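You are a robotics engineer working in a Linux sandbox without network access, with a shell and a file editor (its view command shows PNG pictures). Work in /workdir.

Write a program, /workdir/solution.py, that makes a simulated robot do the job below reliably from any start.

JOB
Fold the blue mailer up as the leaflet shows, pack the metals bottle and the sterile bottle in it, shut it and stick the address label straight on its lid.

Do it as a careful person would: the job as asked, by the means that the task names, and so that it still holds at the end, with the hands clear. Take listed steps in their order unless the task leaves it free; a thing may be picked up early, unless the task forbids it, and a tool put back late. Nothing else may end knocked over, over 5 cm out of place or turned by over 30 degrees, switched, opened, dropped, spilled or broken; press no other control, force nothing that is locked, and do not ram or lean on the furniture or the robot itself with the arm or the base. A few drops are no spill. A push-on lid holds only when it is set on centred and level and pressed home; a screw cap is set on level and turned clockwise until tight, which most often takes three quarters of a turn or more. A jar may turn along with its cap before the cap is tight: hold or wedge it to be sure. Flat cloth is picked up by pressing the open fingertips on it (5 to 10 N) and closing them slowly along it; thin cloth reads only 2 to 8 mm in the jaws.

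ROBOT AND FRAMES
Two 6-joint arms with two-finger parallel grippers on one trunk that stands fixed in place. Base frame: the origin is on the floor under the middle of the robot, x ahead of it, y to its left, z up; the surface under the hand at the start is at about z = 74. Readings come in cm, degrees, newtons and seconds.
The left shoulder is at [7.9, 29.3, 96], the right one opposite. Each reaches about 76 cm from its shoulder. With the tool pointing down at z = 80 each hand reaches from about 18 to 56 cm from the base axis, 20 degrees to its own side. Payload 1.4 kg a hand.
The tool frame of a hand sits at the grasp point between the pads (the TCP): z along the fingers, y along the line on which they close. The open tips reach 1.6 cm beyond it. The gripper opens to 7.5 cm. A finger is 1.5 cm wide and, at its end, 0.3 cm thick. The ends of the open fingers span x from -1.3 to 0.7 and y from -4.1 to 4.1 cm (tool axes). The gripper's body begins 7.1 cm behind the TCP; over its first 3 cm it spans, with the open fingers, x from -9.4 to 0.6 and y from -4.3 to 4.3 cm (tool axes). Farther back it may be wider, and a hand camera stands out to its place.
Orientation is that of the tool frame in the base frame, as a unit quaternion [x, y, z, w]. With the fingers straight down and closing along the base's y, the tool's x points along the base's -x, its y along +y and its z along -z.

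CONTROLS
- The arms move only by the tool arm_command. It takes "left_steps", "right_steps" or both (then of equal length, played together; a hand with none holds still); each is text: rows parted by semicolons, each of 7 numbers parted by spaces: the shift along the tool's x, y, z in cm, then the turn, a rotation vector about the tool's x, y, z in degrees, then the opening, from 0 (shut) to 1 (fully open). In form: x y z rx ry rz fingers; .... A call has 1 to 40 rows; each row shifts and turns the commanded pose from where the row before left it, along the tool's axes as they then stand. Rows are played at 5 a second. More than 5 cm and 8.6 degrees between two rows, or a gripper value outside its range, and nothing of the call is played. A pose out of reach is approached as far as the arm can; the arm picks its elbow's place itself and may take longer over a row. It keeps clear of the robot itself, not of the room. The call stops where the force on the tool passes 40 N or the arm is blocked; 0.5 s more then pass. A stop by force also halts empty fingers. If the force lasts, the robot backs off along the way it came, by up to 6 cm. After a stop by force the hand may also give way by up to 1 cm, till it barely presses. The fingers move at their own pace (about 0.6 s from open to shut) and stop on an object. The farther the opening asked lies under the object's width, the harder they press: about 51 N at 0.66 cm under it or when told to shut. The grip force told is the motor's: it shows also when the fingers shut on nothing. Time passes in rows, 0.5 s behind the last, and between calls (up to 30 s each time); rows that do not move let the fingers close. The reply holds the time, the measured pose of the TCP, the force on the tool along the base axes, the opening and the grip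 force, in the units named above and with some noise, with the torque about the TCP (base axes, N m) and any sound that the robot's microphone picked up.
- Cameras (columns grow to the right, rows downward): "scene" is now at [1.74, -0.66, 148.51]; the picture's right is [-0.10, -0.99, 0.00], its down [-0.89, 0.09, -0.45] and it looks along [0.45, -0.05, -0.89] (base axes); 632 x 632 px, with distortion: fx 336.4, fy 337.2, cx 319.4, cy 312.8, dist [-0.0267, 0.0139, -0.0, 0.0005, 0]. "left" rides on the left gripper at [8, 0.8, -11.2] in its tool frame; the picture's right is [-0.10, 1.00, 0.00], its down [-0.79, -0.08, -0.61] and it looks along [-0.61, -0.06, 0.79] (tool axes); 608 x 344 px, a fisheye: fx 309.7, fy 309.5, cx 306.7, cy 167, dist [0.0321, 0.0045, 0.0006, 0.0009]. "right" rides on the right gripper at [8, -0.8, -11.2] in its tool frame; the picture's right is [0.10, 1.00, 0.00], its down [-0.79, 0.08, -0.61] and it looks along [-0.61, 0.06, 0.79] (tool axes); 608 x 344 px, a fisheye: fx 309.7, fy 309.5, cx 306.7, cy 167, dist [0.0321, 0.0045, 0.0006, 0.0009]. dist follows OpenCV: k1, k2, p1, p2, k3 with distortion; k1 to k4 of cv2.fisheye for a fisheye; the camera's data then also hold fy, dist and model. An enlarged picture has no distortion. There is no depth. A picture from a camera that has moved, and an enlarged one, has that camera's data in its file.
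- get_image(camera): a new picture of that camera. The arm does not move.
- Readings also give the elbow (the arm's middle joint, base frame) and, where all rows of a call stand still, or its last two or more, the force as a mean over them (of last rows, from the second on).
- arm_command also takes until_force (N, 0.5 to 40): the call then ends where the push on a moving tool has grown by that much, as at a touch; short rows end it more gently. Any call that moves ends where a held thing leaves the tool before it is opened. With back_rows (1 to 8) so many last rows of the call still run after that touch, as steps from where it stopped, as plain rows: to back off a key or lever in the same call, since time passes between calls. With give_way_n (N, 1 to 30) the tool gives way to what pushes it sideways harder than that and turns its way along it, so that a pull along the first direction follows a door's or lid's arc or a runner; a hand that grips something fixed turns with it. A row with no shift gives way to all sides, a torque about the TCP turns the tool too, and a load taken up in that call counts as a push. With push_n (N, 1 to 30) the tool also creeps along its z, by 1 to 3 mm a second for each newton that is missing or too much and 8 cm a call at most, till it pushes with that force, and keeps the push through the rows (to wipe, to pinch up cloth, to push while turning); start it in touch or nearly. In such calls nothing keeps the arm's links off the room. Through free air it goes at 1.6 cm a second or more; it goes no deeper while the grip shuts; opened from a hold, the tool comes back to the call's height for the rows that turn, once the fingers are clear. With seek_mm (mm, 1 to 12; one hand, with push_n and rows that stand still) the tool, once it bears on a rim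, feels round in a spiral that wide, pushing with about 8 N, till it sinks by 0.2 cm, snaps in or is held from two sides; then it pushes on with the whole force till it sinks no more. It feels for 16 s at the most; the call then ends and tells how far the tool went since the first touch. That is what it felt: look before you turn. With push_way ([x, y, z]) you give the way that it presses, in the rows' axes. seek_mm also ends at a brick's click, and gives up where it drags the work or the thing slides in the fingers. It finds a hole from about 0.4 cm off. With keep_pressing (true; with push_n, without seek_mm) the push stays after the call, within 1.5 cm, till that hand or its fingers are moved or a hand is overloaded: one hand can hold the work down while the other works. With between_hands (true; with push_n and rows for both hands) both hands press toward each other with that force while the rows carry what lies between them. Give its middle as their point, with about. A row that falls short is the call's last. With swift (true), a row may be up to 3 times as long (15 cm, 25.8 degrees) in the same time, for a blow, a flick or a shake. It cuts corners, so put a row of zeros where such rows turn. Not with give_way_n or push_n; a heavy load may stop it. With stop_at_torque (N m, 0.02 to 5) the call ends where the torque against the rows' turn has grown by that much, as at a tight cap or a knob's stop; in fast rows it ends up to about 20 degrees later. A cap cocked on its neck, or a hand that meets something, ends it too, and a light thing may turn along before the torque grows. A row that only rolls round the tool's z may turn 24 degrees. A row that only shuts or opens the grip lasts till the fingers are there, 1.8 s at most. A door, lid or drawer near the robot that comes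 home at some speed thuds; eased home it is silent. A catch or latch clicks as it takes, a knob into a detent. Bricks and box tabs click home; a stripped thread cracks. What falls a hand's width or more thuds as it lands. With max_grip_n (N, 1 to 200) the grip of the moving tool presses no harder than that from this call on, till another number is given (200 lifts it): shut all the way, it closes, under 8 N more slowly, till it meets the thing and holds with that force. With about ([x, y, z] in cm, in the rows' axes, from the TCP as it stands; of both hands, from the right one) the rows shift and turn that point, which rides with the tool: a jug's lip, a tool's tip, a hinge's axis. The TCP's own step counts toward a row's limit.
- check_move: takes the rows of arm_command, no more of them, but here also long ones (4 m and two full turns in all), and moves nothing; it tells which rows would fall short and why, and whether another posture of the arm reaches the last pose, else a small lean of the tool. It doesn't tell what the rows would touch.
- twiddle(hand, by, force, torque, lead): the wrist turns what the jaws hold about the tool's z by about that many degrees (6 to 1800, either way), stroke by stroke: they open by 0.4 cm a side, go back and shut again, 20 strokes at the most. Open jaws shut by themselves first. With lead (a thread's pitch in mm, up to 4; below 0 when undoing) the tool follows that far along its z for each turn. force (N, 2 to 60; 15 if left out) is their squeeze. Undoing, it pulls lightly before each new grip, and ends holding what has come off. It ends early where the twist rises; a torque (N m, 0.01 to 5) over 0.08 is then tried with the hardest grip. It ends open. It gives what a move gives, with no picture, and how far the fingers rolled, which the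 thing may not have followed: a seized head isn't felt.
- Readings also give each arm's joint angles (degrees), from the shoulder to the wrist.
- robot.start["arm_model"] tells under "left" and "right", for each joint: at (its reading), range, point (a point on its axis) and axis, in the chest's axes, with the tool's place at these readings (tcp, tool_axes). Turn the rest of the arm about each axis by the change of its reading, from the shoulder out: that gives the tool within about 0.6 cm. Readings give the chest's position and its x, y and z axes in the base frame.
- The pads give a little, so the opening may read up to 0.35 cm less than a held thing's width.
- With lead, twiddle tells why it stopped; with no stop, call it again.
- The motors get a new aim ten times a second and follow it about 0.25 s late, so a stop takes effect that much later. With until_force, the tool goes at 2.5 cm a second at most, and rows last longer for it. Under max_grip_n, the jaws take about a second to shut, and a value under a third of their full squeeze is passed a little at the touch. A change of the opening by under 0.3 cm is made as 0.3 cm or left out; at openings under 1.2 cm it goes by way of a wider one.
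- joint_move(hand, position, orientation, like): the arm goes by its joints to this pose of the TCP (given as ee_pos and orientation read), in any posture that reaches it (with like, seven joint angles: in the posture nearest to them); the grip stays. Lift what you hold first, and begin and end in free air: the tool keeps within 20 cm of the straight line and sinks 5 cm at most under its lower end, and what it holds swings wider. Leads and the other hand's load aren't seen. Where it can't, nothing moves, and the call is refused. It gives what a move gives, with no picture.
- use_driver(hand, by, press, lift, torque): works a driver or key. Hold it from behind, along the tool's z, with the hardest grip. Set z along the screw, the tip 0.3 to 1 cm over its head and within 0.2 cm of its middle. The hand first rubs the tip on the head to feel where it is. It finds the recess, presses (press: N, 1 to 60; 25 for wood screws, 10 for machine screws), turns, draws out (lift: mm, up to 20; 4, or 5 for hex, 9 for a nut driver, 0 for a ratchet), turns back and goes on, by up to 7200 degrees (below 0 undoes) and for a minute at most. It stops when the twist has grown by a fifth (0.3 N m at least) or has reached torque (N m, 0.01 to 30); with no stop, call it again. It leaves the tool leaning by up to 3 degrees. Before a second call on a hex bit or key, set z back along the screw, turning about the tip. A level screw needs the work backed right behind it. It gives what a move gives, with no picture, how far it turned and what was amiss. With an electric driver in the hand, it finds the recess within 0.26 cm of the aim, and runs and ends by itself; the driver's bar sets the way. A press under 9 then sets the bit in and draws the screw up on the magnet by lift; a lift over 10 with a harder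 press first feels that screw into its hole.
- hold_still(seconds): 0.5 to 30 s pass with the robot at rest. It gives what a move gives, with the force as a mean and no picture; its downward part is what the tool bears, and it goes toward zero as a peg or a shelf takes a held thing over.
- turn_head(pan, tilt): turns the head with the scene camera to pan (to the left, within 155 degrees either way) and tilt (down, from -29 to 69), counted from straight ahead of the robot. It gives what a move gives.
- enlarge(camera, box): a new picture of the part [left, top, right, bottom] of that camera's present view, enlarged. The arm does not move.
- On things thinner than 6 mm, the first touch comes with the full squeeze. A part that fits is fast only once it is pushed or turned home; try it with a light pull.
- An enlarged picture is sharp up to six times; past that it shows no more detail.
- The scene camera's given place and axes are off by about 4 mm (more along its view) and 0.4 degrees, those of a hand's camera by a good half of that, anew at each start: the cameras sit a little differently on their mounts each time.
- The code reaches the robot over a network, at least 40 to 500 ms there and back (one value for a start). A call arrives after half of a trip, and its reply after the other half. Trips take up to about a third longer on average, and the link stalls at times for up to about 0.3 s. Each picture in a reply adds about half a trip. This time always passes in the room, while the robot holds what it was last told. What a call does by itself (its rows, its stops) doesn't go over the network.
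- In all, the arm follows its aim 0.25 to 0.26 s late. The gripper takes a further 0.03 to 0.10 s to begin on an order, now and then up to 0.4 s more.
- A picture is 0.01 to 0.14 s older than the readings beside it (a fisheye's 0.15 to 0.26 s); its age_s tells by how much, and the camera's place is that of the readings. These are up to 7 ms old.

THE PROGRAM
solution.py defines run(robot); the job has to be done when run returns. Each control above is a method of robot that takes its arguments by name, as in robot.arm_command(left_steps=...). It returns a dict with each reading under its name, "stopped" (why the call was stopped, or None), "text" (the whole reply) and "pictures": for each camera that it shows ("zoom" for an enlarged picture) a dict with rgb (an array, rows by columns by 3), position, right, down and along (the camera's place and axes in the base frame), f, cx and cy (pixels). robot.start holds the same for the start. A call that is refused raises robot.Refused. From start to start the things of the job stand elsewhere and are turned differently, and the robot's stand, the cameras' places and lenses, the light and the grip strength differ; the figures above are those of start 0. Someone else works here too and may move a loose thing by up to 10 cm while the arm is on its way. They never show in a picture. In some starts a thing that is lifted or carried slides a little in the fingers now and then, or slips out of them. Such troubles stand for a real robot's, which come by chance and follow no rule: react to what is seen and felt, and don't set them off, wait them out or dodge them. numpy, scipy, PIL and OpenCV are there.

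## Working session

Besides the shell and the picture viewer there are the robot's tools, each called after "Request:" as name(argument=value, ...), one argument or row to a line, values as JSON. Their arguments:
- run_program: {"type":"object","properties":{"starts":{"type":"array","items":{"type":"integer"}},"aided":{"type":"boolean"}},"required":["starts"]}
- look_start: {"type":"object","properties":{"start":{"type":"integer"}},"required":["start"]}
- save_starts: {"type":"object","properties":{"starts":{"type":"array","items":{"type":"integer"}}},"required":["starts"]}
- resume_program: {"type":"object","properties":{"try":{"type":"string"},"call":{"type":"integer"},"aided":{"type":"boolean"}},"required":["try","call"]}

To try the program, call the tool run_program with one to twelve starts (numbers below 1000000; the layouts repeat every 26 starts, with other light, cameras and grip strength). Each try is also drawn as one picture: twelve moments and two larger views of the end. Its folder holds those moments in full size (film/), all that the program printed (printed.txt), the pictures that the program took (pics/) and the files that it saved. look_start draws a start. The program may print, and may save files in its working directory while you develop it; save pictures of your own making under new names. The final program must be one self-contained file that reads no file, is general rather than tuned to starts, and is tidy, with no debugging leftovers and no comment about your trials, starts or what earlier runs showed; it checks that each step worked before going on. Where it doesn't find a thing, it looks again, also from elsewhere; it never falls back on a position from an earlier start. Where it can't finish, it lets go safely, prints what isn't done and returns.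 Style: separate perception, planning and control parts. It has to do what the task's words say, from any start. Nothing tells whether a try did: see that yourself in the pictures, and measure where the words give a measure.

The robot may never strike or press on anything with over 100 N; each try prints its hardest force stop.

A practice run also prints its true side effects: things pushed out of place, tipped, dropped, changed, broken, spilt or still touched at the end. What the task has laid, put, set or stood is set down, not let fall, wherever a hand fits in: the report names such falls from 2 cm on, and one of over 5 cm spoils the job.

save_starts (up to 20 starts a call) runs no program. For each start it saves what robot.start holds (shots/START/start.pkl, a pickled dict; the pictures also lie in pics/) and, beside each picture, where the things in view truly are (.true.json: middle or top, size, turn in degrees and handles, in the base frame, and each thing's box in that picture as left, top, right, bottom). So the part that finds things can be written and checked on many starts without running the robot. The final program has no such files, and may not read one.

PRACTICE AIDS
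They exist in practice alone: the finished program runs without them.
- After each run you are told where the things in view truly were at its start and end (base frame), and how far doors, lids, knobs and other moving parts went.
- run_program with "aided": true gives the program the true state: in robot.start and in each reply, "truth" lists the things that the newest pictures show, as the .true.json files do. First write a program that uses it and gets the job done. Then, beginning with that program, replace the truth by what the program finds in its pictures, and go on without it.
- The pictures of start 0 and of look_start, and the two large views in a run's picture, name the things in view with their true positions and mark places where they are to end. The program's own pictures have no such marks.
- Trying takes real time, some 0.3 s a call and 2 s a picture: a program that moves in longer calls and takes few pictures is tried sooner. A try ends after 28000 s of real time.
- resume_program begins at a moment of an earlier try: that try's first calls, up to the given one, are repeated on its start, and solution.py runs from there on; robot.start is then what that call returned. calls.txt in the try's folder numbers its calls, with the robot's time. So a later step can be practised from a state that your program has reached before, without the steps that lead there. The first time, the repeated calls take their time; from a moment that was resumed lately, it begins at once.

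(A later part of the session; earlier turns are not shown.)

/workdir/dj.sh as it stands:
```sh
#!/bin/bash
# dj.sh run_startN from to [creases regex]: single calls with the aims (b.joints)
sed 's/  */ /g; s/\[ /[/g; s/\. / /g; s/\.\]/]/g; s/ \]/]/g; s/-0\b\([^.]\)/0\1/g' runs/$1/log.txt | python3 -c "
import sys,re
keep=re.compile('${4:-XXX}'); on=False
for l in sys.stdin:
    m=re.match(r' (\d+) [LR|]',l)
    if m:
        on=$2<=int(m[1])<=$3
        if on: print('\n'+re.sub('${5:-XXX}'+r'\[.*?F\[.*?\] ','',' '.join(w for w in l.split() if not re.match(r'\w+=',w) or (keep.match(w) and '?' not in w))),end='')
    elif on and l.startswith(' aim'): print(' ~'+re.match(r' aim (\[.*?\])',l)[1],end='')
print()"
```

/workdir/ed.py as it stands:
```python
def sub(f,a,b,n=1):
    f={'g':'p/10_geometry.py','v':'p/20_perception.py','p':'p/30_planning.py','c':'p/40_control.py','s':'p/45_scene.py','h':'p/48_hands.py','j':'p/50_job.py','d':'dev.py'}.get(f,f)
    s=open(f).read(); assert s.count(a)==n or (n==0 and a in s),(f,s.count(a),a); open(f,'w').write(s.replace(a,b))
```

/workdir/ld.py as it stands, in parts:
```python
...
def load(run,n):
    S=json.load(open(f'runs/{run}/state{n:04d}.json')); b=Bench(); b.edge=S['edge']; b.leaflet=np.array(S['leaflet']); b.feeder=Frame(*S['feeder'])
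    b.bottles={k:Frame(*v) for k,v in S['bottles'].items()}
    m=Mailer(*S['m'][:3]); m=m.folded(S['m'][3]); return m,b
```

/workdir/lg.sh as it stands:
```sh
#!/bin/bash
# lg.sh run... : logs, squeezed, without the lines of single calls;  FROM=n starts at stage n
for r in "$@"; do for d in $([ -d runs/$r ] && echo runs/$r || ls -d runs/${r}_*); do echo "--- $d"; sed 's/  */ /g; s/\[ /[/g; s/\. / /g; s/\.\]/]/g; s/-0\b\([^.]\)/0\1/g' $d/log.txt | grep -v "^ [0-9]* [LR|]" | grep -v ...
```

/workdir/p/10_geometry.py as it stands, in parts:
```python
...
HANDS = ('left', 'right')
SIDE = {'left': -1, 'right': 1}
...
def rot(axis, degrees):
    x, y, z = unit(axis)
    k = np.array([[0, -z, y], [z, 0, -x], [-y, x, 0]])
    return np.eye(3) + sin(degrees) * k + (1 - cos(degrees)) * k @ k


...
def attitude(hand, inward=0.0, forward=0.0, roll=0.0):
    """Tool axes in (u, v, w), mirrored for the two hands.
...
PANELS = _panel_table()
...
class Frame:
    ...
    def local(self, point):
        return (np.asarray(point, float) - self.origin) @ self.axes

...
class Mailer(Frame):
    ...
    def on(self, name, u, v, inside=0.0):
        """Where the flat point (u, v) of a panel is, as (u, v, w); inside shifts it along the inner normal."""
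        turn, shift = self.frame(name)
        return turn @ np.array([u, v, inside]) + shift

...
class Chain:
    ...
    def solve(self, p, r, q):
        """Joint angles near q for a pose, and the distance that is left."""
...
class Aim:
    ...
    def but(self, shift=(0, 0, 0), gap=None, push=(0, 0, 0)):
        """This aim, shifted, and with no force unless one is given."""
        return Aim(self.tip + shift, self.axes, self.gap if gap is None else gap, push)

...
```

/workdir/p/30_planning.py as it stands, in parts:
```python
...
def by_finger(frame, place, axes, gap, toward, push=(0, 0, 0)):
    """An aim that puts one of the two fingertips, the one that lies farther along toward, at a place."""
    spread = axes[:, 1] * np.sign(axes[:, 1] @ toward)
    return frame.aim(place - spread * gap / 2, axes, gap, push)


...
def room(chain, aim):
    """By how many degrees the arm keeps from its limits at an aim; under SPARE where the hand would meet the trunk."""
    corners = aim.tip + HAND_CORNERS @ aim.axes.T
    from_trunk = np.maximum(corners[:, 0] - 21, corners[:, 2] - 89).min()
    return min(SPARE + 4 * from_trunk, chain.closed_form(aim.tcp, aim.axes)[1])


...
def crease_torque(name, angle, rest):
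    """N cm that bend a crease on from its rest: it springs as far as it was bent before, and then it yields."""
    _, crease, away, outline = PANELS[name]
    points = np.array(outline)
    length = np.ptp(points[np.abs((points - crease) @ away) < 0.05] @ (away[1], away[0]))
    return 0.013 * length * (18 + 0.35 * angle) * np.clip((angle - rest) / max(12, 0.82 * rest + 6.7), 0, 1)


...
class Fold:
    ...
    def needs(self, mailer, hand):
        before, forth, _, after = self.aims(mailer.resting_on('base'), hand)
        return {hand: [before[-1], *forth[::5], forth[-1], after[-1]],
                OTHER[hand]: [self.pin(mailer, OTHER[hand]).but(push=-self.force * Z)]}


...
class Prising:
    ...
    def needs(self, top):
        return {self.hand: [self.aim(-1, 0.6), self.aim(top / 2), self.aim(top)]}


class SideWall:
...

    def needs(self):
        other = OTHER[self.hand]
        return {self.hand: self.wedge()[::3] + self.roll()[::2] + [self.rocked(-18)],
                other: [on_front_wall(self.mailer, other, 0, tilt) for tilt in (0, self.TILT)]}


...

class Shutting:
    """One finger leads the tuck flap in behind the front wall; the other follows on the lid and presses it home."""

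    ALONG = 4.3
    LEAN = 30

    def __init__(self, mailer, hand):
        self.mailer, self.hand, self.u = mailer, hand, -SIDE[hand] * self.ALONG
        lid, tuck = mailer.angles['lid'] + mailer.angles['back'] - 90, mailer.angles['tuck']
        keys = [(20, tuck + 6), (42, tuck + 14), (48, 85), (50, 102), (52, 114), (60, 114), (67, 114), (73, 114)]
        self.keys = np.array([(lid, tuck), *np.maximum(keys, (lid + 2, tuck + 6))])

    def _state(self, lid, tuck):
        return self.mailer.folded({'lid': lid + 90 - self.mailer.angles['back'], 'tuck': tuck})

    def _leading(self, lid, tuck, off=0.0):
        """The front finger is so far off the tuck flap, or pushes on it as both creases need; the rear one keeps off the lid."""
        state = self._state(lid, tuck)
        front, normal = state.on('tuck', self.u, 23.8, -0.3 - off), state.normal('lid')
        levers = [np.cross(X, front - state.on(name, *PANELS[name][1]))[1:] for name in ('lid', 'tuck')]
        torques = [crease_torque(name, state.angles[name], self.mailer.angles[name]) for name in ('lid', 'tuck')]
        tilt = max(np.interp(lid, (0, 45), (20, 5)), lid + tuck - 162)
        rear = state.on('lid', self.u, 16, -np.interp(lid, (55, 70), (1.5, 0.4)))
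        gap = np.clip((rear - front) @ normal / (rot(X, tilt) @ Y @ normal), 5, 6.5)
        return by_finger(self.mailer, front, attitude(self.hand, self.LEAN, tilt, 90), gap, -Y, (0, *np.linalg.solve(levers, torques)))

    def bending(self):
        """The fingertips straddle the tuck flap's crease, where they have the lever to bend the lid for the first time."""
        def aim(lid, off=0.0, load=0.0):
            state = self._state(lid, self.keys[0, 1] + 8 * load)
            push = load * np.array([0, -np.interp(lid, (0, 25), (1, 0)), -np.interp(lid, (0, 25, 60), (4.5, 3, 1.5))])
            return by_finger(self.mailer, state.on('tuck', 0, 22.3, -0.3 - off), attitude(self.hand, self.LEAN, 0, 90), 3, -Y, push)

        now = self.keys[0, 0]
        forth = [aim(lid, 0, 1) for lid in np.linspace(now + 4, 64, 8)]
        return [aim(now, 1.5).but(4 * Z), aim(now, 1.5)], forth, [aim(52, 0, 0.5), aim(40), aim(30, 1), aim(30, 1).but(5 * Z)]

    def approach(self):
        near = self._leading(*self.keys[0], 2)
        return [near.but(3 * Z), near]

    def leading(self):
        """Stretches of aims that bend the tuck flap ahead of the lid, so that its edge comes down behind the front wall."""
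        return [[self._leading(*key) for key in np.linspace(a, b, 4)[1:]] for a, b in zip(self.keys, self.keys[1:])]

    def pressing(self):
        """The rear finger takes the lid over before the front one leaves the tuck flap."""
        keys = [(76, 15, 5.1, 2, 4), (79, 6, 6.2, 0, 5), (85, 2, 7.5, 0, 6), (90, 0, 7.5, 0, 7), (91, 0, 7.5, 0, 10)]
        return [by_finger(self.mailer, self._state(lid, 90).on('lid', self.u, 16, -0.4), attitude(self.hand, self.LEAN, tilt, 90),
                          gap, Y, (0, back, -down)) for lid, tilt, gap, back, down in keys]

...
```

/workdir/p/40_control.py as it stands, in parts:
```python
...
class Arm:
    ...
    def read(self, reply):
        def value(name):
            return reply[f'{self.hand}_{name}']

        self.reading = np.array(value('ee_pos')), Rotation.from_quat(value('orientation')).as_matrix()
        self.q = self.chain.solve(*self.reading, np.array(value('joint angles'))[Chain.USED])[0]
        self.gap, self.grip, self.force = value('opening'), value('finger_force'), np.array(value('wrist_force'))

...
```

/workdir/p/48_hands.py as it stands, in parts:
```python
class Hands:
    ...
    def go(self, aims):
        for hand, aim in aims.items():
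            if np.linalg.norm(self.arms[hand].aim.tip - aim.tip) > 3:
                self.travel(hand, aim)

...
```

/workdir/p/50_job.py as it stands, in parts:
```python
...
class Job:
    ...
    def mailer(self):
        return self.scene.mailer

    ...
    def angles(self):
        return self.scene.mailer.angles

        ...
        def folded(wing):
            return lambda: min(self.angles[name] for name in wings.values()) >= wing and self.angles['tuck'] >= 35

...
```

```bash
cd /workdir && cp -r p p_124 && cat > e.py <<'EOF'
exec(open('ed.py').read())
sub('c' if False else 'p' if False else 'p', 'XXXX', 'XXXX') if False else None
EOF
cat ed.py; grep -n "def on(self" -A8 p/10_geometry.py; grep -n "def _mirrored" -A45 p/10_geometry.py; cat m.py
```

```text
def sub(f,a,b,n=1):
    f={'g':'p/10_geometry.py','v':'p/20_perception.py','p':'p/30_planning.py','c':'p/40_control.py','s':'p/45_scene.py','h':'p/48_hands.py','j':'p/50_job.py','d':'dev.py'}.get(f,f)
    s=open(f).read(); assert s.count(a)==n or (n==0 and a in s),(f,s.count(a),a); open(f,'w').write(s.replace(a,b))
217:    def on(self, name, u, v, inside=0.0):
218-        """Where the flat point (u, v) of a panel is, as (u, v, w); inside shifts it along the inner normal."""
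219-        turn, shift = self.frame(name)
220-        return turn @ np.array([u, v, inside]) + shift
221-
222-    def normal(self, name):
223-        return self.frame(name)[0][:, 2]
224-
225-    def placed(self, name, flat_points):
83:def _mirrored(half):
84-    return half + [(-u, v) for u, v in half[::-1]]
85-
86-
87-def _panel_table():
88-    """Name -> (parent, a point of the crease, the flat direction away from the crease, outline).
89-
90-    The base and the back wall have no parent: the blank rests on the crease between them, and may tip about it.
91-    """
92-    notch = [(-1.1, -10.3), (-.75, -9.5), (0, -9.2), (.75, -9.5), (1.1, -10.3)]
93-    tuck = [(8.35, 20.64), (8.35, 22.9), (8.15, 23.8), (7.7, 24.5), (7.0, 24.95), (6.1, 25.1)]
94-    table = {
95-        'base': (None, (0, 5.3), (0, -1), _mirrored([(9.58, -5.3), (9.58, 5.3)])),
96-        'front': ('base', (0, -5.3), (0, -1), notch + _mirrored([(9.4, -10.3), (9.4, -5.3)])),
97-        'back': (None, (0, 5.3), (0, 1), _mirrored([(9.4, 5.3), (9.4, 10.3)])),
98-        'lid': ('back', (0, 10.3), (0, 1), _mirrored([(8.78, 10.3), (8.78, 20.64)])),
99-        'tuck': ('lid', (0, 20.64), (0, 1), _mirrored(tuck)),
100-    }
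101-    ear = [(9.35, 5.45), (13.9, 5.45), (14.3, 5.9), (14.3, 8.6), (11.8, 10.05), (9.35, 10.15)]
102-    wing = [(8.76, 10.4), (10, 10.85), (11.5, 12.4), (12.95, 14.9), (12.95, 18.7), (8.76, 20.2)]
103-    for hand, s in SIDE.items():
104-        parts = {
105-            'front ear': ('front', 9.35, [(u, -v) for u, v in ear]),
106-            'back ear': ('back', 9.35, ear),
107-            'outer': ('base', 9.58, [(9.58, -5.4), (14.58, -5.4), (14.58, 5.4), (9.58, 5.4)]),
108-            'top': (hand + ' outer', 14.58, [(14.58, -5.1), (15.06, -5.1), (15.06, 5.1), (14.58, 5.1)]),
109-            'inner': (hand + ' top', 15.06, [(15.06, -5.1), (19.97, -4.8), (19.97, 4.8), (15.06, 5.1)]),
110-            'wing': ('lid', 8.76, wing),
111-        }
112-        for name, (parent, crease, outline) in parts.items():
113-            table[hand + ' ' + name] = (parent, (s * crease, 0), (s, 0), [(s * u, v) for u, v in outline])
114-    return table
115-
116-
117-def _scatter(outline, step=1.0):
118-    """Points all over a flat outline."""
119-    corners = np.array(outline, np.float32)
120-    inside = [point for point in itertools.product(*map(np.arange, corners.min(0) + step / 2, corners.max(0), (step, step)))
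121-              if cv2.pointPolygonTest(corners, tuple(map(float, point)), False) > 0]
122-    rim = [np.linspace(a, b, int(np.linalg.norm(b - a) / step) + 2) for a, b in zip(corners, np.roll(corners, -1, 0))]
123-    return np.vstack(rim + inside)
124-
125-
126-def _flat_picture():
127-    picture = np.full((800, 900), -1, np.int16)
128-    for number, panel in enumerate(PANELS.values()):
#!/usr/bin/env python3
# m.py 'run:call:first:last[:python]' ...   one solution.py for several resume points, told apart by the robot's time
import sys,glob,json,re,subprocess
out='SPECS=[]\n'
for i,spec in enumerate(sys.argv[1:]):
    run,call,first,last,*code=spec.split(':',4); call=int(call)
    d=sorted(glob.glob(f'runs/{run}')+glob.glob(f'runs/{run}_*'))[0]
    S=json.load(open(f'{d}/state{call:04d}.json'))
    t=[float(l.split()[1]) for l in open(d+'/calls.txt') if l.split()[0]==str(call)][0]
    out+=f'def spec{i}(j,b):\n    global LOUD,DETAIL,LIMIT\n    {(code or ["pass"])[0]}\n    j.play({first},{last})\nSPECS.append(({t},{S!r},spec{i}))\n'
out+='''def run(robot):
    t,S,f=min(SPECS,key=lambda s:abs(s[0]-robot.start['time']))
    j=begin(robot,S); j.body.n0=j.body.n
    try: f(j,j.body)
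    except Limit: print('LIMIT #%d'%j.body.n)
'''
open('exp/_r.py','w').write(out); subprocess.run(['./b.sh','exp/_r.py'])
```

```bash
cd /workdir && cat > e.py <<'EOF'
exec(open('ed.py').read())
s=open('p/30_planning.py').read()
a=s.index('class Shutting:'); b=s.index('    def bending(self):')
s=s[:a]+'''class Shutting:
    """The fingertips straddle the tuck flap's crease, lead the flap in behind the front wall and press the lid home."""

    ALONG = 4.3
    LEAN = 30

    def __init__(self, mailer, hand):
        self.mailer, self.hand, self.u = mailer, hand, -SIDE[hand] * self.ALONG
        lid, tuck = mailer.angles['lid'] + mailer.angles['back'] - 90, mailer.angles['tuck']
        keys = [(20, tuck + 6), (42, tuck + 14), (48, 85), (50, 100), (52, 114), (59, 114), (66, 114), (73, 114)]
        self.keys = np.array([(lid, tuck), *np.maximum(keys, (lid + 2, tuck + 6))])

    def _state(self, lid, tuck):
        return self.mailer.folded({'lid': lid + 90 - self.mailer.angles['back'], 'tuck': tuck})

    def _leading(self, lid, tuck, off=0.0):
        """The front finger is so far off the tuck flap, or pushes on it as both creases need.

        Once the flap is well bent, the rear finger keeps the lid from springing back, and both bear a little toward the hinge.
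        """
        state, bent = self._state(lid, tuck), np.interp(tuck, (80, 110), (0, 1))
        front, normal = state.on('tuck', self.u, 23.4, -0.2 - off), state.normal('lid')
        levers = [np.cross(X, front - state.on(name, *PANELS[name][1]))[1:] for name in ('lid', 'tuck')]
        torques = [crease_torque(name, state.angles[name], self.mailer.angles[name]) for name in ('lid', 'tuck')]
        tilt = max(np.interp(lid, (0, 45), (20, 5)), lid + tuck / 2 - 97)
        rear = state.on('lid', self.u, 17, bent - 1.2)
        gap = np.clip((rear - front) @ normal / (rot(X, tilt) @ Y @ normal), 3, 5.5)
        return by_finger(self.mailer, front + 0.3 * bent * Y, attitude(self.hand, self.LEAN, tilt, 90), gap, -Y,
                         (0, *np.linalg.solve(levers, torques)))

'''+s[b:]
open('p/30_planning.py','w').write(s)
sub('p',"""        keys = [(76, 15, 5.1, 2, 4), (79, 6, 6.2, 0, 5), (85, 2, 7.5, 0, 6), (90, 0, 7.5, 0, 7), (91, 0, 7.5, 0, 10)]
        return [by_finger(self.mailer, self._state(lid, 90).on('lid', self.u, 16, -0.4),""","""        keys = [(76, 18, 3.9, 2, 4), (79, 5, 5.2, 0.5, 5), (85, 2, 7.5, 0, 6), (90, 0, 7.5, 0, 7), (91, 0, 7.5, 0, 10)]
        return [by_finger(self.mailer, self._state(lid, 90).on('lid', self.u, 17, -0.3),""")
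EOF
python3 e.py; cat > t30.py <<'EOF'
from ld import *
import sys
for run,n in [('124_start2',629),('124_start6',638),('124_start24',679),('124_start11',643)]:
    m,b=load(run,n)
    print(run,m.origin.round(1),round(m.yaw),{k:round(m.angles[k]) for k in('lid','tuck','back')})
    for hand in HANDS:
        s=Shutting(m,hand)
        aims=s.approach()+[a[-1] for a in s.leading()]+s.pressing()
        print(hand,[round(room(CH[hand],a)) for a in aims])
for a,k in zip(aims,[0,0]+list(s.keys[1:])+[0]*5):
    ax=m.axes.T@a.axes
    sp=ax[:,1]*np.sign(ax[1,1])
    t=m.local(a.tip)
    print(k,t.round(1),round(a.gap,1),'tilt',round(np.degrees(np.arctan2(sp[2],sp[1]))),'front',(t-sp*a.gap/2).round(1),'rear',(t+sp*a.gap/2).round(1),(m.axes.T@a.push).round(1))
EOF
cat ld.py off.py | head -40
```

```text
exec(open('off.py').read())
def load(run,n):
    S=json.load(open(f'runs/{run}/state{n:04d}.json')); b=Bench(); b.edge=S['edge']; b.leaflet=np.array(S['leaflet']); b.feeder=Frame(*S['feeder'])
    b.bottles={k:Frame(*v) for k,v in S['bottles'].items()}
    m=Mailer(*S['m'][:3]); m=m.folded(S['m'][3]); return m,b
import glob,pickle,time
exec(''.join(open(f).read() for f in sorted(glob.glob('p/[0-9]*.py'))))
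np.set_printoptions(precision=1,suppress=True,linewidth=170)
ST=pickle.load(open('shots/20/start.pkl','rb')); CH={h:Chain(ST,h) for h in HANDS}
import json
def mtrue(s):
    T={}
    for f in glob.glob(f'shots/{s}/pics/*.true.json'):
        for t in json.load(open(f))['things']: T[t['name'][12:]]=t
    loc={'back wall':(0,7.82),'front wall':(0,-7.74),'lid':(0,15.5),'tuck flap':(0,22.86)}
    for n,g in(('left',-1),('right',1)):
        for k,(u,v) in {'back ear':(11.63,7.65),'front ear':(11.63,-7.64),'inner wall':(17.51,0),'outer wall':(12.08,0),'wall top':(14.83,0),'lid wing':(10.6,15.68)}.items(): loc[n+' '+k]=(g*u,v)
    ks=[k for k in loc if k in T and T[k]['name'].startswith('blue')]
    A=np.array([loc[k] for k in ks]); B=np.array([T[k]['centre'][:2] for k in ks]); a=(A-A.mean(0))@[1,1j]; b=(B-B.mean(0))@[1,1j]
    yaw=np.degrees(np.angle((b*a.conj()).sum())); M=rot(Z,yaw); return Mailer(*(B.mean(0)-M[:2,:2]@A.mean(0)),yaw)
def pic(f):
    d=json.load(open(f[:-4]+'.json')); d['rgb']=cv2.imread(f)[:,:,::-1].copy(); return d
def draw(v,m,pose=None,w=None):
    im=(255*(v.rgb[:,:,::-1]/255.)**.7).astype(np.uint8).copy(); r=Rim(v,m,pose)
    for p,s,c in zip(r.pixels,r.on_silhouette,r.cut): cv2.circle(im,tuple((p*16).astype(int).tolist()),16,(0,255,0) if s else (0,0,255) if c else (0,200,200),-1,cv2.LINE_AA,4)
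    return im if w is None else cv2.resize(im,(w,im.shape[0]*w//im.shape[1]),interpolation=cv2.INTER_AREA)
def sheet(ims,cols,f='v/s.png'):
    h=max(i.shape[0] for i in ims); ims=[np.pad(i,((0,h-i.shape[0]),(0,0),(0,0))) for i in ims]; ims+=[0*ims[0]]*(-len(ims)%cols)
    cv2.imwrite(f,np.vstack([np.hstack(ims[i:i+cols]) for i in range(0,len(ims),cols)]))
```

```bash
cd /workdir && python3 t30.py; grep -n "^def room" -A12 p/*.py; grep -n "^SPARE" p/*.py
```

```text
124_start2 [44.3 -0.7 74. ] -93 {'lid': 33, 'tuck': 54, 'back': 90}
left [38, 45, 49, 49, 51, 52, 60, 52, 45, 39, 49, 59, 57, 58, 58]
right [41, 47, 52, 52, 54, 56, 63, 55, 47, 41, 52, 61, 58, 59, 59]
124_start6 [44.1  6.7 74. ] -93 {'lid': 30, 'tuck': 42, 'back': 90}
left [38, 45, 50, 51, 53, 55, 59, 51, 44, 37, 48, 57, 55, 57, 57]
right [10, 20, 29, 32, 33, 34, 48, 54, 47, 41, 51, 48, 49, 46, 47]
124_start24 [46.1  6.  74. ] -91 {'lid': 32, 'tuck': 48, 'back': 90}
left [38, 44, 49, 50, 52, 53, 61, 60, 52, 46, 57, 62, 61, 59, 59]
right [8, 17, 24, 26, 27, 27, 42, 59, 54, 47, 58, 43, 43, 40, 40]
124_start11 [43.3 -1.9 74. ] -94 {'lid': 32, 'tuck': 48, 'back': 90}
left [37, 44, 49, 50, 52, 53, 56, 47, 40, 34, 45, 54, 52, 53, 53]
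right [42, 48, 53, 54, 57, 58, 59, 51, 44, 38, 48, 57, 54, 55, 55]
0 [-4.3 -0.9 19.8] 3.0 tilt 9 front [-4.3 -2.4 19.6] rear [-4.3  0.5 20.1] [0. 0. 0.]
0 [-4.3 -0.9 16.8] 3.0 tilt 9 front [-4.3 -2.4 16.6] rear [-4.3  0.5 17.1] [0. 0. 0.]
[33.5 54. ] [-4.3 -1.4 14.3] 3.6 tilt 9 front [-4.3 -3.2 14. ] rear [-4.3  0.4 14.6] [ 0.   0.4 -0.4]
[42. 62.] [-4.3 -2.2 12.5] 4.4 tilt 6 front [-4.3 -4.3 12.3] rear [-4.3  0.  12.7] [-0.   0.8 -0.8]
[48. 85.] [-4.3 -1.9 10.5] 5.1 tilt 5 front [-4.3 -4.5 10.3] rear [-4.3  0.6 10.7] [ 0.   2.6 -1.8]
[ 50. 100.] [-4.3 -1.7  9.6] 4.6 tilt 5 front [-4.3 -4.   9.4] rear [-4.3  0.7  9.8] [-0.   3.6 -2.1]
[ 52. 114.] [-4.3 -1.6  9.2] 3.7 tilt 12 front [-4.3 -3.4  8.8] rear [-4.3  0.2  9.6] [-0.   4.  -2.3]
[ 59. 114.] [-4.3 -2.1  8.3] 3.7 tilt 19 front [-4.3 -3.8  7.7] rear [-4.3 -0.3  8.9] [ 0.   4.2 -2. ]
[ 66. 114.] [-4.3 -2.4  7.3] 3.7 tilt 26 front [-4.3 -4.   6.5] rear [-4.3 -0.8  8.1] [ 0.   4.4 -1.6]
[ 73. 114.] [-4.3 -2.6  6.3] 3.7 tilt 33 front [-4.3 -4.2  5.3] rear [-4.3 -1.1  7.3] [-0.   4.6 -1.1]
0 [-4.3 -3.   6.4] 3.9 tilt 18 front [-4.3 -4.8  5.8] rear [-4.3 -1.1  7. ] [ 0.  2. -4.]
0 [-4.3 -3.8  6.4] 5.2 tilt 5 front [-4.3 -6.4  6.2] rear [-4.3 -1.2  6.7] [ 0.   0.5 -5. ]
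0 [-4.3 -5.1  5.8] 7.5 tilt 2 front [-4.3 -8.8  5.7] rear [-4.3 -1.3  6. ] [ 0.  0. -6.]
0 [-4.3 -5.1  5.4] 7.5 tilt 0 front [-4.3 -8.9  5.4] rear [-4.3 -1.4  5.4] [ 0.  0. -7.]
0 [-4.3 -5.2  5.3] 7.5 tilt 0 front [-4.3 -8.9  5.3] rear [-4.3 -1.4  5.3] [  0.   0. -10.]
p/30_planning.py:54:def room(chain, aim):
p/30_planning.py-55-    """By how many degrees the arm keeps from its limits at an aim; under SPARE where the hand would meet the trunk."""
p/30_planning.py-56-    corners = aim.tip + HAND_CORNERS @ aim.axes.T
p/30_planning.py-57-    from_trunk = np.maximum(corners[:, 0] - 21, corners[:, 2] - 89).min()
p/30_planning.py-58-    return min(SPARE + 4 * from_trunk, chain.closed_form(aim.tcp, aim.axes)[1])
p/30_planning.py-59-
p/30_planning.py-60-
p/30_planning.py-61-LEANS = sorted([(pitch, 0, 0) for pitch in range(-24, 49, 2)]
p/30_planning.py-62-               + [lean for lean in itertools.product((-16, -8, 0, 8, 16, 24), (-12, -6, 0, 6, 12), (-10, -5, 0, 5, 10)) if any(lean[1:])],
p/30_planning.py-63-               key=lambda lean: np.linalg.norm(np.multiply(lean, (1, 1.3, 1.3))))
p/30_planning.py-64-
p/30_planning.py-65-
p/30_planning.py-66-def within_reach(chain, aim):
p/30_planning.py:51:SPARE = 5.0
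```

```bash
cd /workdir && cat > e.py <<'EOF'
exec(open('ed.py').read())
sub('p',"mailer.angles['back'] - 90, mailer.angles['tuck']\n        keys = [(20","mailer.angles['back'] - 90, min(66, mailer.angles['tuck'])\n        keys = [(20")
EOF
python3 e.py; L="DETAIL=('shut','bend_lid'); j.on=('lid','tuck'); b.joints=True; j.bench.bottles.clear(); LIMIT=60"; ./m.py "124_start2:629:8:8:$L" "124_start6:638:8:8:$L" "124_start24:679:8:8:$L" "120_start9:730:8:8:$L" "120_start1:633:8:8:$L" "117_start0:702:8:8:$L"
```

```text
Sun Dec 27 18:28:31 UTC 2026
```

Request:
resume_program(
  try="124_start2",
  call=629,
  aided=true,
)

```text
start 2: the program ran to its end; ended at 1438 s after 64 calls; force stops 0; side effects: kit mailer lid is still touched; kit mailer flap is still touched; picture: runs/125_start2/film.png
truly, at the start (base frame, cm): blue mailer middle [39.0, -13.9, 74.1], turned -94.0 degrees; metals bottle middle [41.4, 19.5, 75.7], turned -75.0 degrees; blue mailer inside top [39.4, -13.9, 74.2], turned -94.0 degrees; sterile bottle middle [54.9, 20.7, 75.7], turned -139.0 degrees; address label middle [55.4, -36.9, 81.5], turned -125.0 degrees; blue mailer front wall middle [31.3, -13.3, 74.1], turned to 0.0 degrees (shut 90.0, open 0.0); blue mailer right front ear middle [30.6, -25.0, 74.1], turned to -0.0 degrees (shut 90.0, open 0.0); blue mailer right outer wall middle [38.2, -26.0, 74.1], turned to 0.0 degrees (shut 90.0, open 0.0); blue mailer right wall top middle [38.0, -28.7, 74.1], turned to 0.0 degrees (shut 90.0, open 0.0); blue mailer back wall middle [46.8, -14.5, 74.1], turned to -0.0 degrees (shut 90.0, open 0.0); blue mailer right back ear middle [45.8, -26.1, 74.1], turned to 0.0 degrees (shut 90.0, open 0.0); blue mailer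 left front ear middle [32.3, -1.8, 74.1], turned to -0.0 degrees (shut 90.0, open 0.0); blue mailer right inner wall middle [37.8, -31.4, 74.1], turned to 0.0 degrees (shut 90.0, open 0.0); blue mailer left outer wall middle [39.9, -1.8, 74.1], turned to 0.0 degrees (shut 90.0, open 0.0); blue mailer left inner wall middle [40.3, 3.6, 74.1], turned to 0.0 degrees (shut 90.0, open 0.0); blue mailer left wall top middle [40.1, 0.9, 74.1], turned to 0.0 degrees (shut 90.0, open 0.0)
truly, at the end (base frame, cm): blue mailer middle [42.7, -0.4, 74.1], turned -87.0 degrees; metals bottle middle [41.6, -2.9, 75.9], turned -85.0 degrees; blue mailer inside top [43.1, -0.4, 74.2], turned -87.0 degrees; sterile bottle middle [43.7, 1.9, 75.9], turned -90.0 degrees; address label middle [55.4, -36.9, 81.5], turned -125.0 degrees; blue mailer lid middle [43.3, -0.4, 81.4], turned to 62.2 degrees (shut 90.0, open 0.0); blue mailer back wall middle [48.0, -0.2, 76.6], turned to 91.5 degrees (shut 90.0, open 0.0); blue mailer tuck flap middle [39.1, -0.7, 81.5], turned to 128.4 degrees (shut 90.0, open 0.0); blue mailer right lid wing middle [42.7, -9.1, 79.8], turned to 92.7 degrees (shut 90.0, open 0.0); blue mailer right wall top middle [43.2, -9.8, 79.1], turned to 94.7 degrees (shut 90.0, open 0.0); blue mailer front wall middle [37.5, -0.7, 76.6], turned to 89.9 degrees (shut 90.0, open 0.0); blue mailer right inner wall middle [43.2, -9.5, 76.6], turned to 84.5 degrees (shut 90.0, open 0.0); blue mailer right outer wall middle [43.2, -10.0, 76.6], turned to 89.5 degrees (shut 90.0, open 0.0); blue mailer left lid wing middle [41.8, 8.0, 79.9], turned to 98.7 degrees (shut 90.0, open 0.0); blue mailer left wall top middle [42.3, 8.9, 79.1], turned to 85.2 degrees (shut 90.0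, open 0.0); blue mailer left inner wall middle [42.3, 8.6, 76.7], turned to 94.0 degrees (shut 90.0, open 0.0)
truly, parts that move: blue mailer front wall turns from 90 (shut) to 0 (open) degrees: 0 at the start, 0 to 162.2 on the way, 89.9 at the end; blue mailer right front ear turns from 90 (shut) to 0 (open) degrees: -0 at the start, -72.6 to 155 on the way, 89.5 at the end; blue mailer right outer wall turns from 90 (shut) to 0 (open) degrees: 0 at the start, -5.2 to 90.6 on the way, 89.5 at the end; blue mailer right wall top turns from 90 (shut) to 0 (open) degrees: 0 at the start, -1.3 to 101.4 on the way, 94.7 at the end; blue mailer back wall turns from 90 (shut) to 0 (open) degrees: -0 at the start, -0.2 to 156.7 on the way, 91.5 at the end; blue mailer right back ear turns from 90 (shut) to 0 (open) degrees: 0 at the start, -37.9 to 149.1 on the way, 89.5 at the end; blue mailer left front ear turns from 90 (shut) to 0 (open) degrees: -0 at the start, -72.6 to 150.9 on the way, 89.5 at the end; blue mailer right inner wall turns from 90 (shut) to 0 (open) degrees: 0 at the start, 0 to 110 on the way, 84.5 at the end
LIMIT #693
```

```bash
cd /workdir; ./dj.sh 125_start2 629 700 'lid|tuck' R;  ./lg.sh 125_start2 | tail -20
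```

```text
634 | [-0.4 0.5] 0 lid=32 tuck=60 ~[22 0 17]
637 | [-0.4 0.5] 0 lid=32 tuck=60 ~[10.3 9 5.4]
639 | [-0.5 0.2] -1 lid=32 tuck=60 ~[2.3 6 3.4]
640 | [-0.5 0.2] -1 lid=32 ~[2.3 6 2.4]
641 | [-0.5 0.2] -1 lid=32 ~[2.2 6.3 2.9]
642 | [-0.5 0.2] -1 lid=32 ~[2.1 6.3 3]
643 L[4.5 -1.7 19.9]3.2/0 <31 F[0 -2 -2] | [-0.5 0.2] -1 lid=32 tuck=60 ~[4.3 -1.3 19.2]
644 L[4.2 -1.1 16.1]3.2/0 <30 F[0 0 2] | [-0.5 0.2] -1 lid=32 tuck=60 ~[4.3 -1.3 16.2]
645 L[4.3 -1.2 13.7]3.9/1 <31 F[0 0 3] | [-0.5 0.3] -1 lid=34 tuck=66 ~[4.3 -1.1 13.7]
646 L[4.4 -1.7 12]4.7/0 <30 F[0 -2 3] | [-0.5 0.3] -1 lid=41 tuck=80 ~[4.3 -1.6 12.1]
647 L[4.3 -1.6 10.4]5.2/1 <30 F[0 -2 3] | [-0.5 0.3] -1 lid=46 tuck=100 ~[4.3 -1.6 10.5]
648 L[4.4 -1.2 9.5]4.6/2 <30 F[1 -3 4] | [-0.5 0.3] 0 lid=50 tuck=124 ~[4.3 -1.3 9.6]
649 L[4 0.9 9.5]3.7/1 <30 F[4 4 1] | [-0.4 0.2] 0 lid=23 tuck=133 ~[4.3 -1.3 9.2]
650 L[4 0.7 9.5]3.7/2 <30 F[3 4 -1] | [-0.6 0.1] 0 lid=22 tuck=132 ~[4.3 -1.3 9.2]
651 L[4 0.5 9.4]3.7/3 <30 F[2 3 -1] | [-0.5 -0.1] 0 lid=22 tuck=132 ~[4.3 -1.3 9.2]
652 L[4.3 -1.7 9.1]3.7/2 <32 F[2 4 2] | [-0.2 -1.9] -1 lid=26 tuck=132 ~[4.3 -1.7 8.3]
653 L[4.3 -1.7 9.1]3.7/2 <32 F[0 3 1] | [-0.2 -1.9] -1 lid=26 tuck=132 ~[4.3 -1.7 8.3]
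654 L[4.4 -1.7 9.1]3.7/2 <32 F[0 2 1] | [-0.2 -1.9] -1 lid=26 tuck=132 ~[4.3 -1.7 8.3]
655 L[4.6 -1.7 7.5]3.7/2 <33 F[1 3 2] | [0.1 -1.9] 1 lid=39 tuck=138 ~[4.3 -2.1 7.3]
656 L[4.6 -1.9 6.7]3.7/2 <36 F[0 0 5] | [0.1 -1.9] 1 lid=48 tuck=140 ~[4.3 -2.3 6.3]
657 L[4.2 0.1 7.9]3.8/4 <32 F[-2 -4 4] | [-0.3 -0.9] 3 lid=31 tuck=133 ~[4.3 -2.7 6.4]
658 L[4.3 -0.2 7.9]5.2/3 <31 F[-2 -3 6] | [-0.3 -0.9] 3 lid=25 tuck=112 ~[4.3 -3.5 6.4]
659 L[4.1 -1.5 7.2]7.5/0 <30 F[0 1 9] | [-0.3 -0.9] 2 lid=36 tuck=86 ~[4.3 -4.8 5.8]
660 L[4.5 -1.2 6.7]7.5/0 <31 F[-2 -2 7] | [-0.3 -1.1] 3 lid=34 tuck=96 ~[4.3 -4.8 5.4]
661 L[4.4 -1 6.9]7.5/0 <31 F[0 2 11] | [-0.3 -1.1] 3 lid=34 tuck=96 ~[4.3 -4.8 5.3]
662 L[4 -0.9 9.3]7.5/0 <30 F[0 -1 -3] | [-0.3 -1] 3 lid=28 tuck=79 ~[4.4 -1 9.9]
663 L[4.2 -0.9 20.7]7.5/0 <31 F[-4 -6 -2] | [-0.3 -0.8] 4 lid=24 tuck=75 ~[4.4 -1 20.9]
664 L[4.2 -1 20.7]7.5/0 <31 F[-3 -6 -2] | [-0.3 -0.8] 4 lid=24 tuck=75 ~[10.1 9.3 6]
665 | [-0.3 -0.8] 4 lid=24 tuck=75 ~[-25.4 -12.7 17]
666 | [-0.3 -0.8] 4 ~[26.6 -9.9 17]
668 | [-0.4 0.5] 0 lid=24 tuck=75 ~[-22 0 17]
671 | [-0.4 0.5] 0 lid=24 tuck=75 ~[10.2 9 5.4]
673 | [-0.4 0.3] 0 lid=24 tuck=75 ~[2.2 6 3.4]
674 | [-0.4 0.2] 0 lid=24 tuck=75 ~[2.2 6 2.4]
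675 | [-0.4 0.2] 0 lid=24 tuck=75 ~[2.3 6.4 2.9]
676 | [-0.4 0.2] 0 lid=24 tuck=75 ~[2.3 6.4 2.9]
677 L[4.6 0.2 20.3]3.0/0 <31 F[-5 -5 -2] | [-0.4 0.2] 0 lid=24 tuck=75 ~[4.3 0.2 20]
678 L[4.1 0.5 17.2]3.0/0 <30 F[0 1 2] | [-0.4 0.2] 0 lid=24 tuck=75 ~[4.3 0.2 17]
679 L[4.4 0.4 14.6]3.8/0 <31 F[-1 0 2] | [-0.4 0.2] 0 lid=26 tuck=78 ~[4.3 0.3 14.6]
680 L[4.4 -1.3 11.9]4.8/0 <31 F[0 -2 2] | [-0.4 0.3] 0 lid=41 tuck=88 ~[4.3 -1.2 11.7]
681 L[4.2 -1.6 10.4]5.1/0 <30 F[0 0 2] | [-0.5 0.4] 0 lid=46 tuck=98 ~[4.3 -1.5 10.5]
682 L[4.2 -1.3 9.4]4.8/1 <30 F[0 -2 2] | [-0.5 0.4] 0 lid=50 tuck=114 ~[4.3 -1.2 9.6]
683 L[3.9 0.4 9.1]3.7/1 <30 F[3 5 1] | [-0.5 0.4] 0 lid=34 tuck=138 ~[4.3 -1.2 9.2]
684 L[4 0.3 9.2]3.7/1 <30 F[4 5 -1] | [-0.6 0.3] 0 lid=32 tuck=137 ~[4.3 -1.2 9.2]
685 L[4 0 9.3]3.7/1 <30 F[3 4 -1] | [-0.6 0] 0 lid=32 tuck=137 ~[4.3 -1.2 9.2]
686 L[4.3 -1.6 8.9]3.7/1 <31 F[2 4 1] | [-0.2 -1.3] -1 lid=36 tuck=137 ~[4.3 -1.6 8.3]
687 L[4.4 -1.9 8]3.7/1 <33 F[3 2 1] | [-0.1 -1.2] -1 lid=45 tuck=138 ~[4.3 -2 7.3]
688 L[4.4 -1.9 7.9]3.7/1 <34 F[1 2 1] | [0 -1.1] 0 lid=45 tuck=138 ~[4.3 -2 7.3]
689 L[4.4 -1.9 7.9]3.7/1 <33 F[1 2 2] | [0 -1.1] 0 lid=45 tuck=138 ~[4.3 -2 7.3]
690 L[4.6 -1.9 6.8]3.7/2 <35 F[0 0 4] | [0.1 -1] 0 lid=55 tuck=140 ~[4.3 -2.2 6.3]
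691 L[4.6 -1.9 6.7]3.7/2 <35 F[-2 -1 5] | [0.1 -1] 0 lid=56 tuck=140 ~[4.3 -2.2 6.3]
692 L[4.4 -0.6 7.5]3.7/2 <32 F[-2 -2 4] | [-0.2 -0.1] 2 lid=50 tuck=141 ~[4.3 -2.5 6.4]
693 L[4.3 -1.6 7]5.2/7 <31 F[-2 -3 5] | [-0.3 -0.3] 2 lid=62 tuck=128 ~[4.3 -3.4 6.4]
--- runs/125_start2
== 8 shutting the lid
 side#636 lid=32(33) tuck=60(57)
 shut#636-664 left
 look#667 (43.0 -0.7 -89)d[-0.5 -0.4]+0 ov0.97 lid=24?
 side#670 lid=24(24) tuck=75(66)
```

```bash
cd /workdir && cat > e.py <<'EOF'
exec(open('ed.py').read())
s=open('p/30_planning.py').read()
a=s.index('class Shutting:'); b=s.index('    def needs(self):',a)
s=s[:a]+'''class Shutting:
    """The fingertips straddle the tuck flap's crease, lead the flap in behind the front wall and press the lid home."""

    ALONG = 4.3
    LEAN = 30

    def __init__(self, mailer, hand):
        self.mailer, self.hand, self.u = mailer, hand, -SIDE[hand] * self.ALONG
        self.lid, self.tuck = mailer.angles['lid'] + mailer.angles['back'] - 90, min(66, mailer.angles['tuck'])

    def _state(self, lid, tuck):
        return self.mailer.folded({'lid': lid + 90 - self.mailer.angles['back'], 'tuck': tuck})

    def _straddling(self, lid, tuck, front_off=0.0, rear_off=0.0, share=0.0):
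        """The fingers are so far off the tuck flap and the lid; the hand gives a share of the push that bends the flap."""
        state = self._state(lid, tuck)
        front, normal = state.on('tuck', self.u, 23.4, -0.2 - front_off), state.normal('lid')
        levers = [np.cross(X, front - state.on(name, *PANELS[name][1]))[1:] for name in ('lid', 'tuck')]
        torques = [crease_torque(name, state.angles[name], self.mailer.angles[name]) for name in ('lid', 'tuck')]
        back, up = np.linalg.solve(levers, torques)
        tilt = max(np.interp(lid, (0, 45), (20, 10)), lid - 42)
        rear = state.on('lid', self.u, 17, -0.2 - rear_off)
        gap = np.clip((rear - front) @ normal / (rot(X, tilt) @ Y @ normal), 2.5, 5.5)
        return by_finger(self.mailer, front, attitude(self.hand, self.LEAN, tilt, 90), gap, -Y, (0, share * back, up))

    def bending(self):
        """With the jaws close about the tuck flap's crease, the fingers have the lever to bend the lid for the first time."""
        def aim(lid, off=0.0, load=0.0):
            state = self._state(lid, self.tuck + 8 * load)
            push = load * np.array([0, -np.interp(lid, (0, 25), (1, 0)), -np.interp(lid, (0, 25, 60), (4.5, 3, 1.5))])
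            return by_finger(self.mailer, state.on('tuck', 0, 22.3, -0.3 - off), attitude(self.hand, self.LEAN, 0, 90), 3, -Y, push)

        forth = [aim(lid, 0, 1) for lid in np.linspace(self.lid + 4, 64, 8)]
        return [aim(self.lid, 1.5).but(4 * Z), aim(self.lid, 1.5)], forth, [aim(52, 0, 0.5), aim(40), aim(30, 1), aim(30, 1).but(5 * Z)]

    def approach(self):
        near = self._straddling(self.lid, self.tuck, 2, 1)
        return [near.but(3 * Z), near]

    def leading(self):
        """Stretches of aims: the front finger bends the tuck flap, the jaws take it and the lid as a wedge and bring it down."""
        lid, tuck = self.lid, self.tuck
        keys = np.array([(lid, tuck, 0, 1, 1), (max(20, lid + 2), tuck + 6, 0, 1, 1), (max(42, lid + 2), tuck + 14, 0, 1, 1),
                         (48, 85, 0, 1, 0.9), (50, 100, 0, 0.5, 0.8), (52, 120, 0, 0, 0.5),
                         (59, 120, 0, 0, 0.1), (66, 120, 0, 0, 0), (73, 120, 0, 0, 0)])
        return [[self._straddling(*key) for key in np.linspace(a, b, 4)[1:]] for a, b in zip(keys, keys[1:])]

    def pressing(self):
        """The rear finger stays on the lid while the front one lets the tuck flap go."""
        keys = [(74, 13, 3.8, 2.5), (78, 3, 5.5, 4), (85, 2, 7.5, 6), (90, 0, 7.5, 7), (91, 0, 7.5, 10)]
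        return [by_finger(self.mailer, self._state(lid, 90).on('lid', self.u, 17.3, -0.3), attitude(self.hand, self.LEAN, tilt, 90),
                          gap, Y, -down * Z) for lid, tilt, gap, down in keys]

'''+s[b:]
open('p/30_planning.py','w').write(s)
EOF
python3 e.py; sed -i 's/\[0,0\]+list(s.keys\[1:\])+\[0\]\*5/range(99)/' t30.py; python3 t30.py | tail -16
L="DETAIL=('shut','bend_lid'); j.on=('lid','tuck'); b.joints=True; j.bench.bottles.clear(); LIMIT=45"; ./m.py "124_start2:629:8:8:$L" "124_start6:638:8:8:$L" "124_start24:679:8:8:$L" "120_start9:730:8:8:$L" "120_start1:633:8:8:$L" "117_start0:702:8:8:$L"
```

```text
right [47, 53, 58, 58, 59, 60, 61, 53, 45, 39, 52, 57, 53, 54, 54]
0 [-4.3 -1.2 19.8] 2.5 tilt 13 front [-4.3 -2.4 19.6] rear [-4.3  0.  20.1] [0. 0. 0.]
1 [-4.3 -1.2 16.8] 2.5 tilt 13 front [-4.3 -2.4 16.6] rear [-4.3  0.  17.1] [0. 0. 0.]
2 [-4.3 -1.4 14.4] 3.5 tilt 13 front [-4.3 -3.2 14. ] rear [-4.3  0.3 14.8] [ 0.   0.4 -0.4]
3 [-4.3 -2.3 12.7] 4.1 tilt 11 front [-4.3 -4.3 12.3] rear [-4.3 -0.3 13.1] [-0.   0.8 -0.8]
4 [-4.3 -2.1 10.7] 5.0 tilt 10 front [-4.3 -4.5 10.3] rear [-4.3  0.4 11.1] [-0.   2.3 -1.8]
5 [-4.3 -2.   9.8] 4.5 tilt 10 front [-4.3 -4.2  9.4] rear [-4.3  0.3 10.2] [-0.   2.9 -2.1]
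6 [-4.3 -1.6  9.1] 3.6 tilt 10 front [-4.3 -3.4  8.7] rear [-4.3  0.1  9.4] [ 0.   2.1 -2.4]
7 [-4.3 -2.1  8.2] 3.6 tilt 17 front [-4.3 -3.8  7.6] rear [-4.3 -0.3  8.7] [-0.   0.5 -2.1]
8 [-4.3 -2.4  7.3] 3.6 tilt 24 front [-4.3 -4.1  6.5] rear [-4.3 -0.7  8. ] [ 0.   0.  -1.7]
9 [-4.3 -2.6  6.3] 3.6 tilt 31 front [-4.3 -4.2  5.4] rear [-4.3 -1.1  7.2] [ 0.   0.  -1.2]
10 [-4.3 -3.2  6.9] 3.8 tilt 13 front [-4.3 -5.   6.4] rear [-4.3 -1.3  7.3] [ 0.   0.  -2.5]
11 [-4.3 -4.2  6.7] 5.5 tilt 3 front [-4.3 -7.   6.5] rear [-4.3 -1.5  6.8] [ 0.  0. -4.]
12 [-4.3 -5.4  5.9] 7.5 tilt 2 front [-4.3 -9.1  5.7] rear [-4.3 -1.6  6. ] [ 0.  0. -6.]
13 [-4.3 -5.5  5.4] 7.5 tilt 0 front [-4.3 -9.2  5.4] rear [-4.3 -1.7  5.4] [ 0.  0. -7.]
14 [-4.3 -5.5  5.3] 7.5 tilt 0 front [-4.3 -9.2  5.3] rear [-4.3 -1.7  5.3] [  0.   0. -10.]
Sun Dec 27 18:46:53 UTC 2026
```

Request:
resume_program(
  try="124_start2",
  call=629,
  aided=true,
)

```text
start 2: the program ran to its end; ended at 1390 s after 37 calls; force stops 0; side effects: none; picture: runs/126_start2/film.png
truly, at the start (base frame, cm): blue mailer middle [39.0, -13.9, 74.1], turned -94.0 degrees; metals bottle middle [41.4, 19.5, 75.7], turned -75.0 degrees; blue mailer inside top [39.4, -13.9, 74.2], turned -94.0 degrees; sterile bottle middle [54.9, 20.7, 75.7], turned -139.0 degrees; address label middle [55.4, -36.9, 81.5], turned -125.0 degrees; blue mailer front wall middle [31.3, -13.3, 74.1], turned to 0.0 degrees (shut 90.0, open 0.0); blue mailer right front ear middle [30.6, -25.0, 74.1], turned to -0.0 degrees (shut 90.0, open 0.0); blue mailer right outer wall middle [38.2, -26.0, 74.1], turned to 0.0 degrees (shut 90.0, open 0.0); blue mailer right wall top middle [38.0, -28.7, 74.1], turned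 to 0.0 degrees (shut 90.0, open 0.0); blue mailer back wall middle [46.8, -14.5, 74.1], turned to -0.0 degrees (shut 90.0, open 0.0); blue mailer right back ear middle [45.8, -26.1, 74.1], turned to 0.0 degrees (shut 90.0, open 0.0); blue mailer left front ear middle [32.3, -1.8, 74.1], turned to -0.0 degrees (shut 90.0, open 0.0); blue mailer right inner wall middle [37.8, -31.4, 74.1], turned to 0.0 degrees (shut 90.0, open 0.0); blue mailer left outer wall middle [39.9, -1.8, 74.1], turned to 0.0 degrees (shut 90.0, open 0.0); blue mailer left inner wall middle [40.3, 3.6, 74.1], turned to 0.0 degrees (shut 90.0, open 0.0); blue mailer left wall top middle [40.1, 0.9, 74.1], turned to 0.0 degrees (shut 90.0, open 0.0)
truly, at the end (base frame, cm): blue mailer middle [44.2, 0.6, 74.1], turned -94.0 degrees; metals bottle middle [42.8, -1.8, 75.9], turned -92.0 degrees; blue mailer inside top [44.6, 0.5, 74.2], turned -94.0 degrees; sterile bottle middle [45.4, 2.7, 75.9], turned -97.0 degrees; address label middle [55.4, -36.9, 81.5], turned -125.0 degrees; blue mailer right wall top middle [43.6, -8.8, 79.1], turned to 94.7 degrees (shut 90.0, open 0.0); blue mailer right outer wall middle [43.6, -9.0, 76.6], turned to 89.5 degrees (shut 90.0, open 0.0); blue mailer right lid wing middle [43.5, -8.1, 77.1], turned to 92.7 degrees (shut 90.0, open 0.0); blue mailer right inner wall middle [43.6, -8.5, 76.6], turned to 84.4 degrees (shut 90.0, open 0.0); blue mailer left wall top middle [44.8, 9.9, 79.1], turned to 85.3 degrees (shut 90.0, open 0.0); blue mailer left outer wall middle [44.8, 10.2, 76.6], turned to 89.5 degrees (shut 90.0, open 0.0); blue mailer left inner wall middle [44.8, 9.6, 76.7], turned to 93.9 degrees (shut 90.0, open 0.0); blue mailer left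 lid wing middle [44.6, 9.0, 77.1], turned to 98.7 degrees (shut 90.0, open 0.0); blue mailer lid middle [44.2, 0.6, 78.9], turned to 90.9 degrees (shut 90.0, open 0.0); label feeder middle [58.9, -39.4, 77.7], turned -125.0 degrees; blue mailer tuck flap middle [39.1, 0.9, 76.5], turned to 88.7 degrees (shut 90.0, open 0.0)
truly, parts that move: blue mailer front wall turns from 90 (shut) to 0 (open) degrees: 0 at the start, 0 to 89.8 on the way, 89.1 at the end; blue mailer right front ear turns from 90 (shut) to 0 (open) degrees: -0 at the start, -0 to -0 on the way, -0 at the end; blue mailer right outer wall turns from 90 (shut) to 0 (open) degrees: 0 at the start, 0 to 89.5 on the way, 89.5 at the end; blue mailer right wall top turns from 90 (shut) to 0 (open) degrees: 0 at the start, 0 to 94.8 on the way, 94.7 at the end; blue mailer back wall turns from 90 (shut) to 0 (open) degrees: -0 at the start, -0 to 91.5 on the way, 91.4 at the end; blue mailer right back ear turns from 90 (shut) to 0 (open) degrees: 0 at the start, 0 to 0 on the way, 0 at the end; blue mailer left front ear turns from 90 (shut) to 0 (open) degrees: -0 at the start, -0 to 89.5 on the way, 89.5 at the end; blue mailer right inner wall turns from 90 (shut) to 0 (open) degrees: 0 at the start, 0 to 84.4 on the way, 84.4 at the end
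THROUGH #666
```

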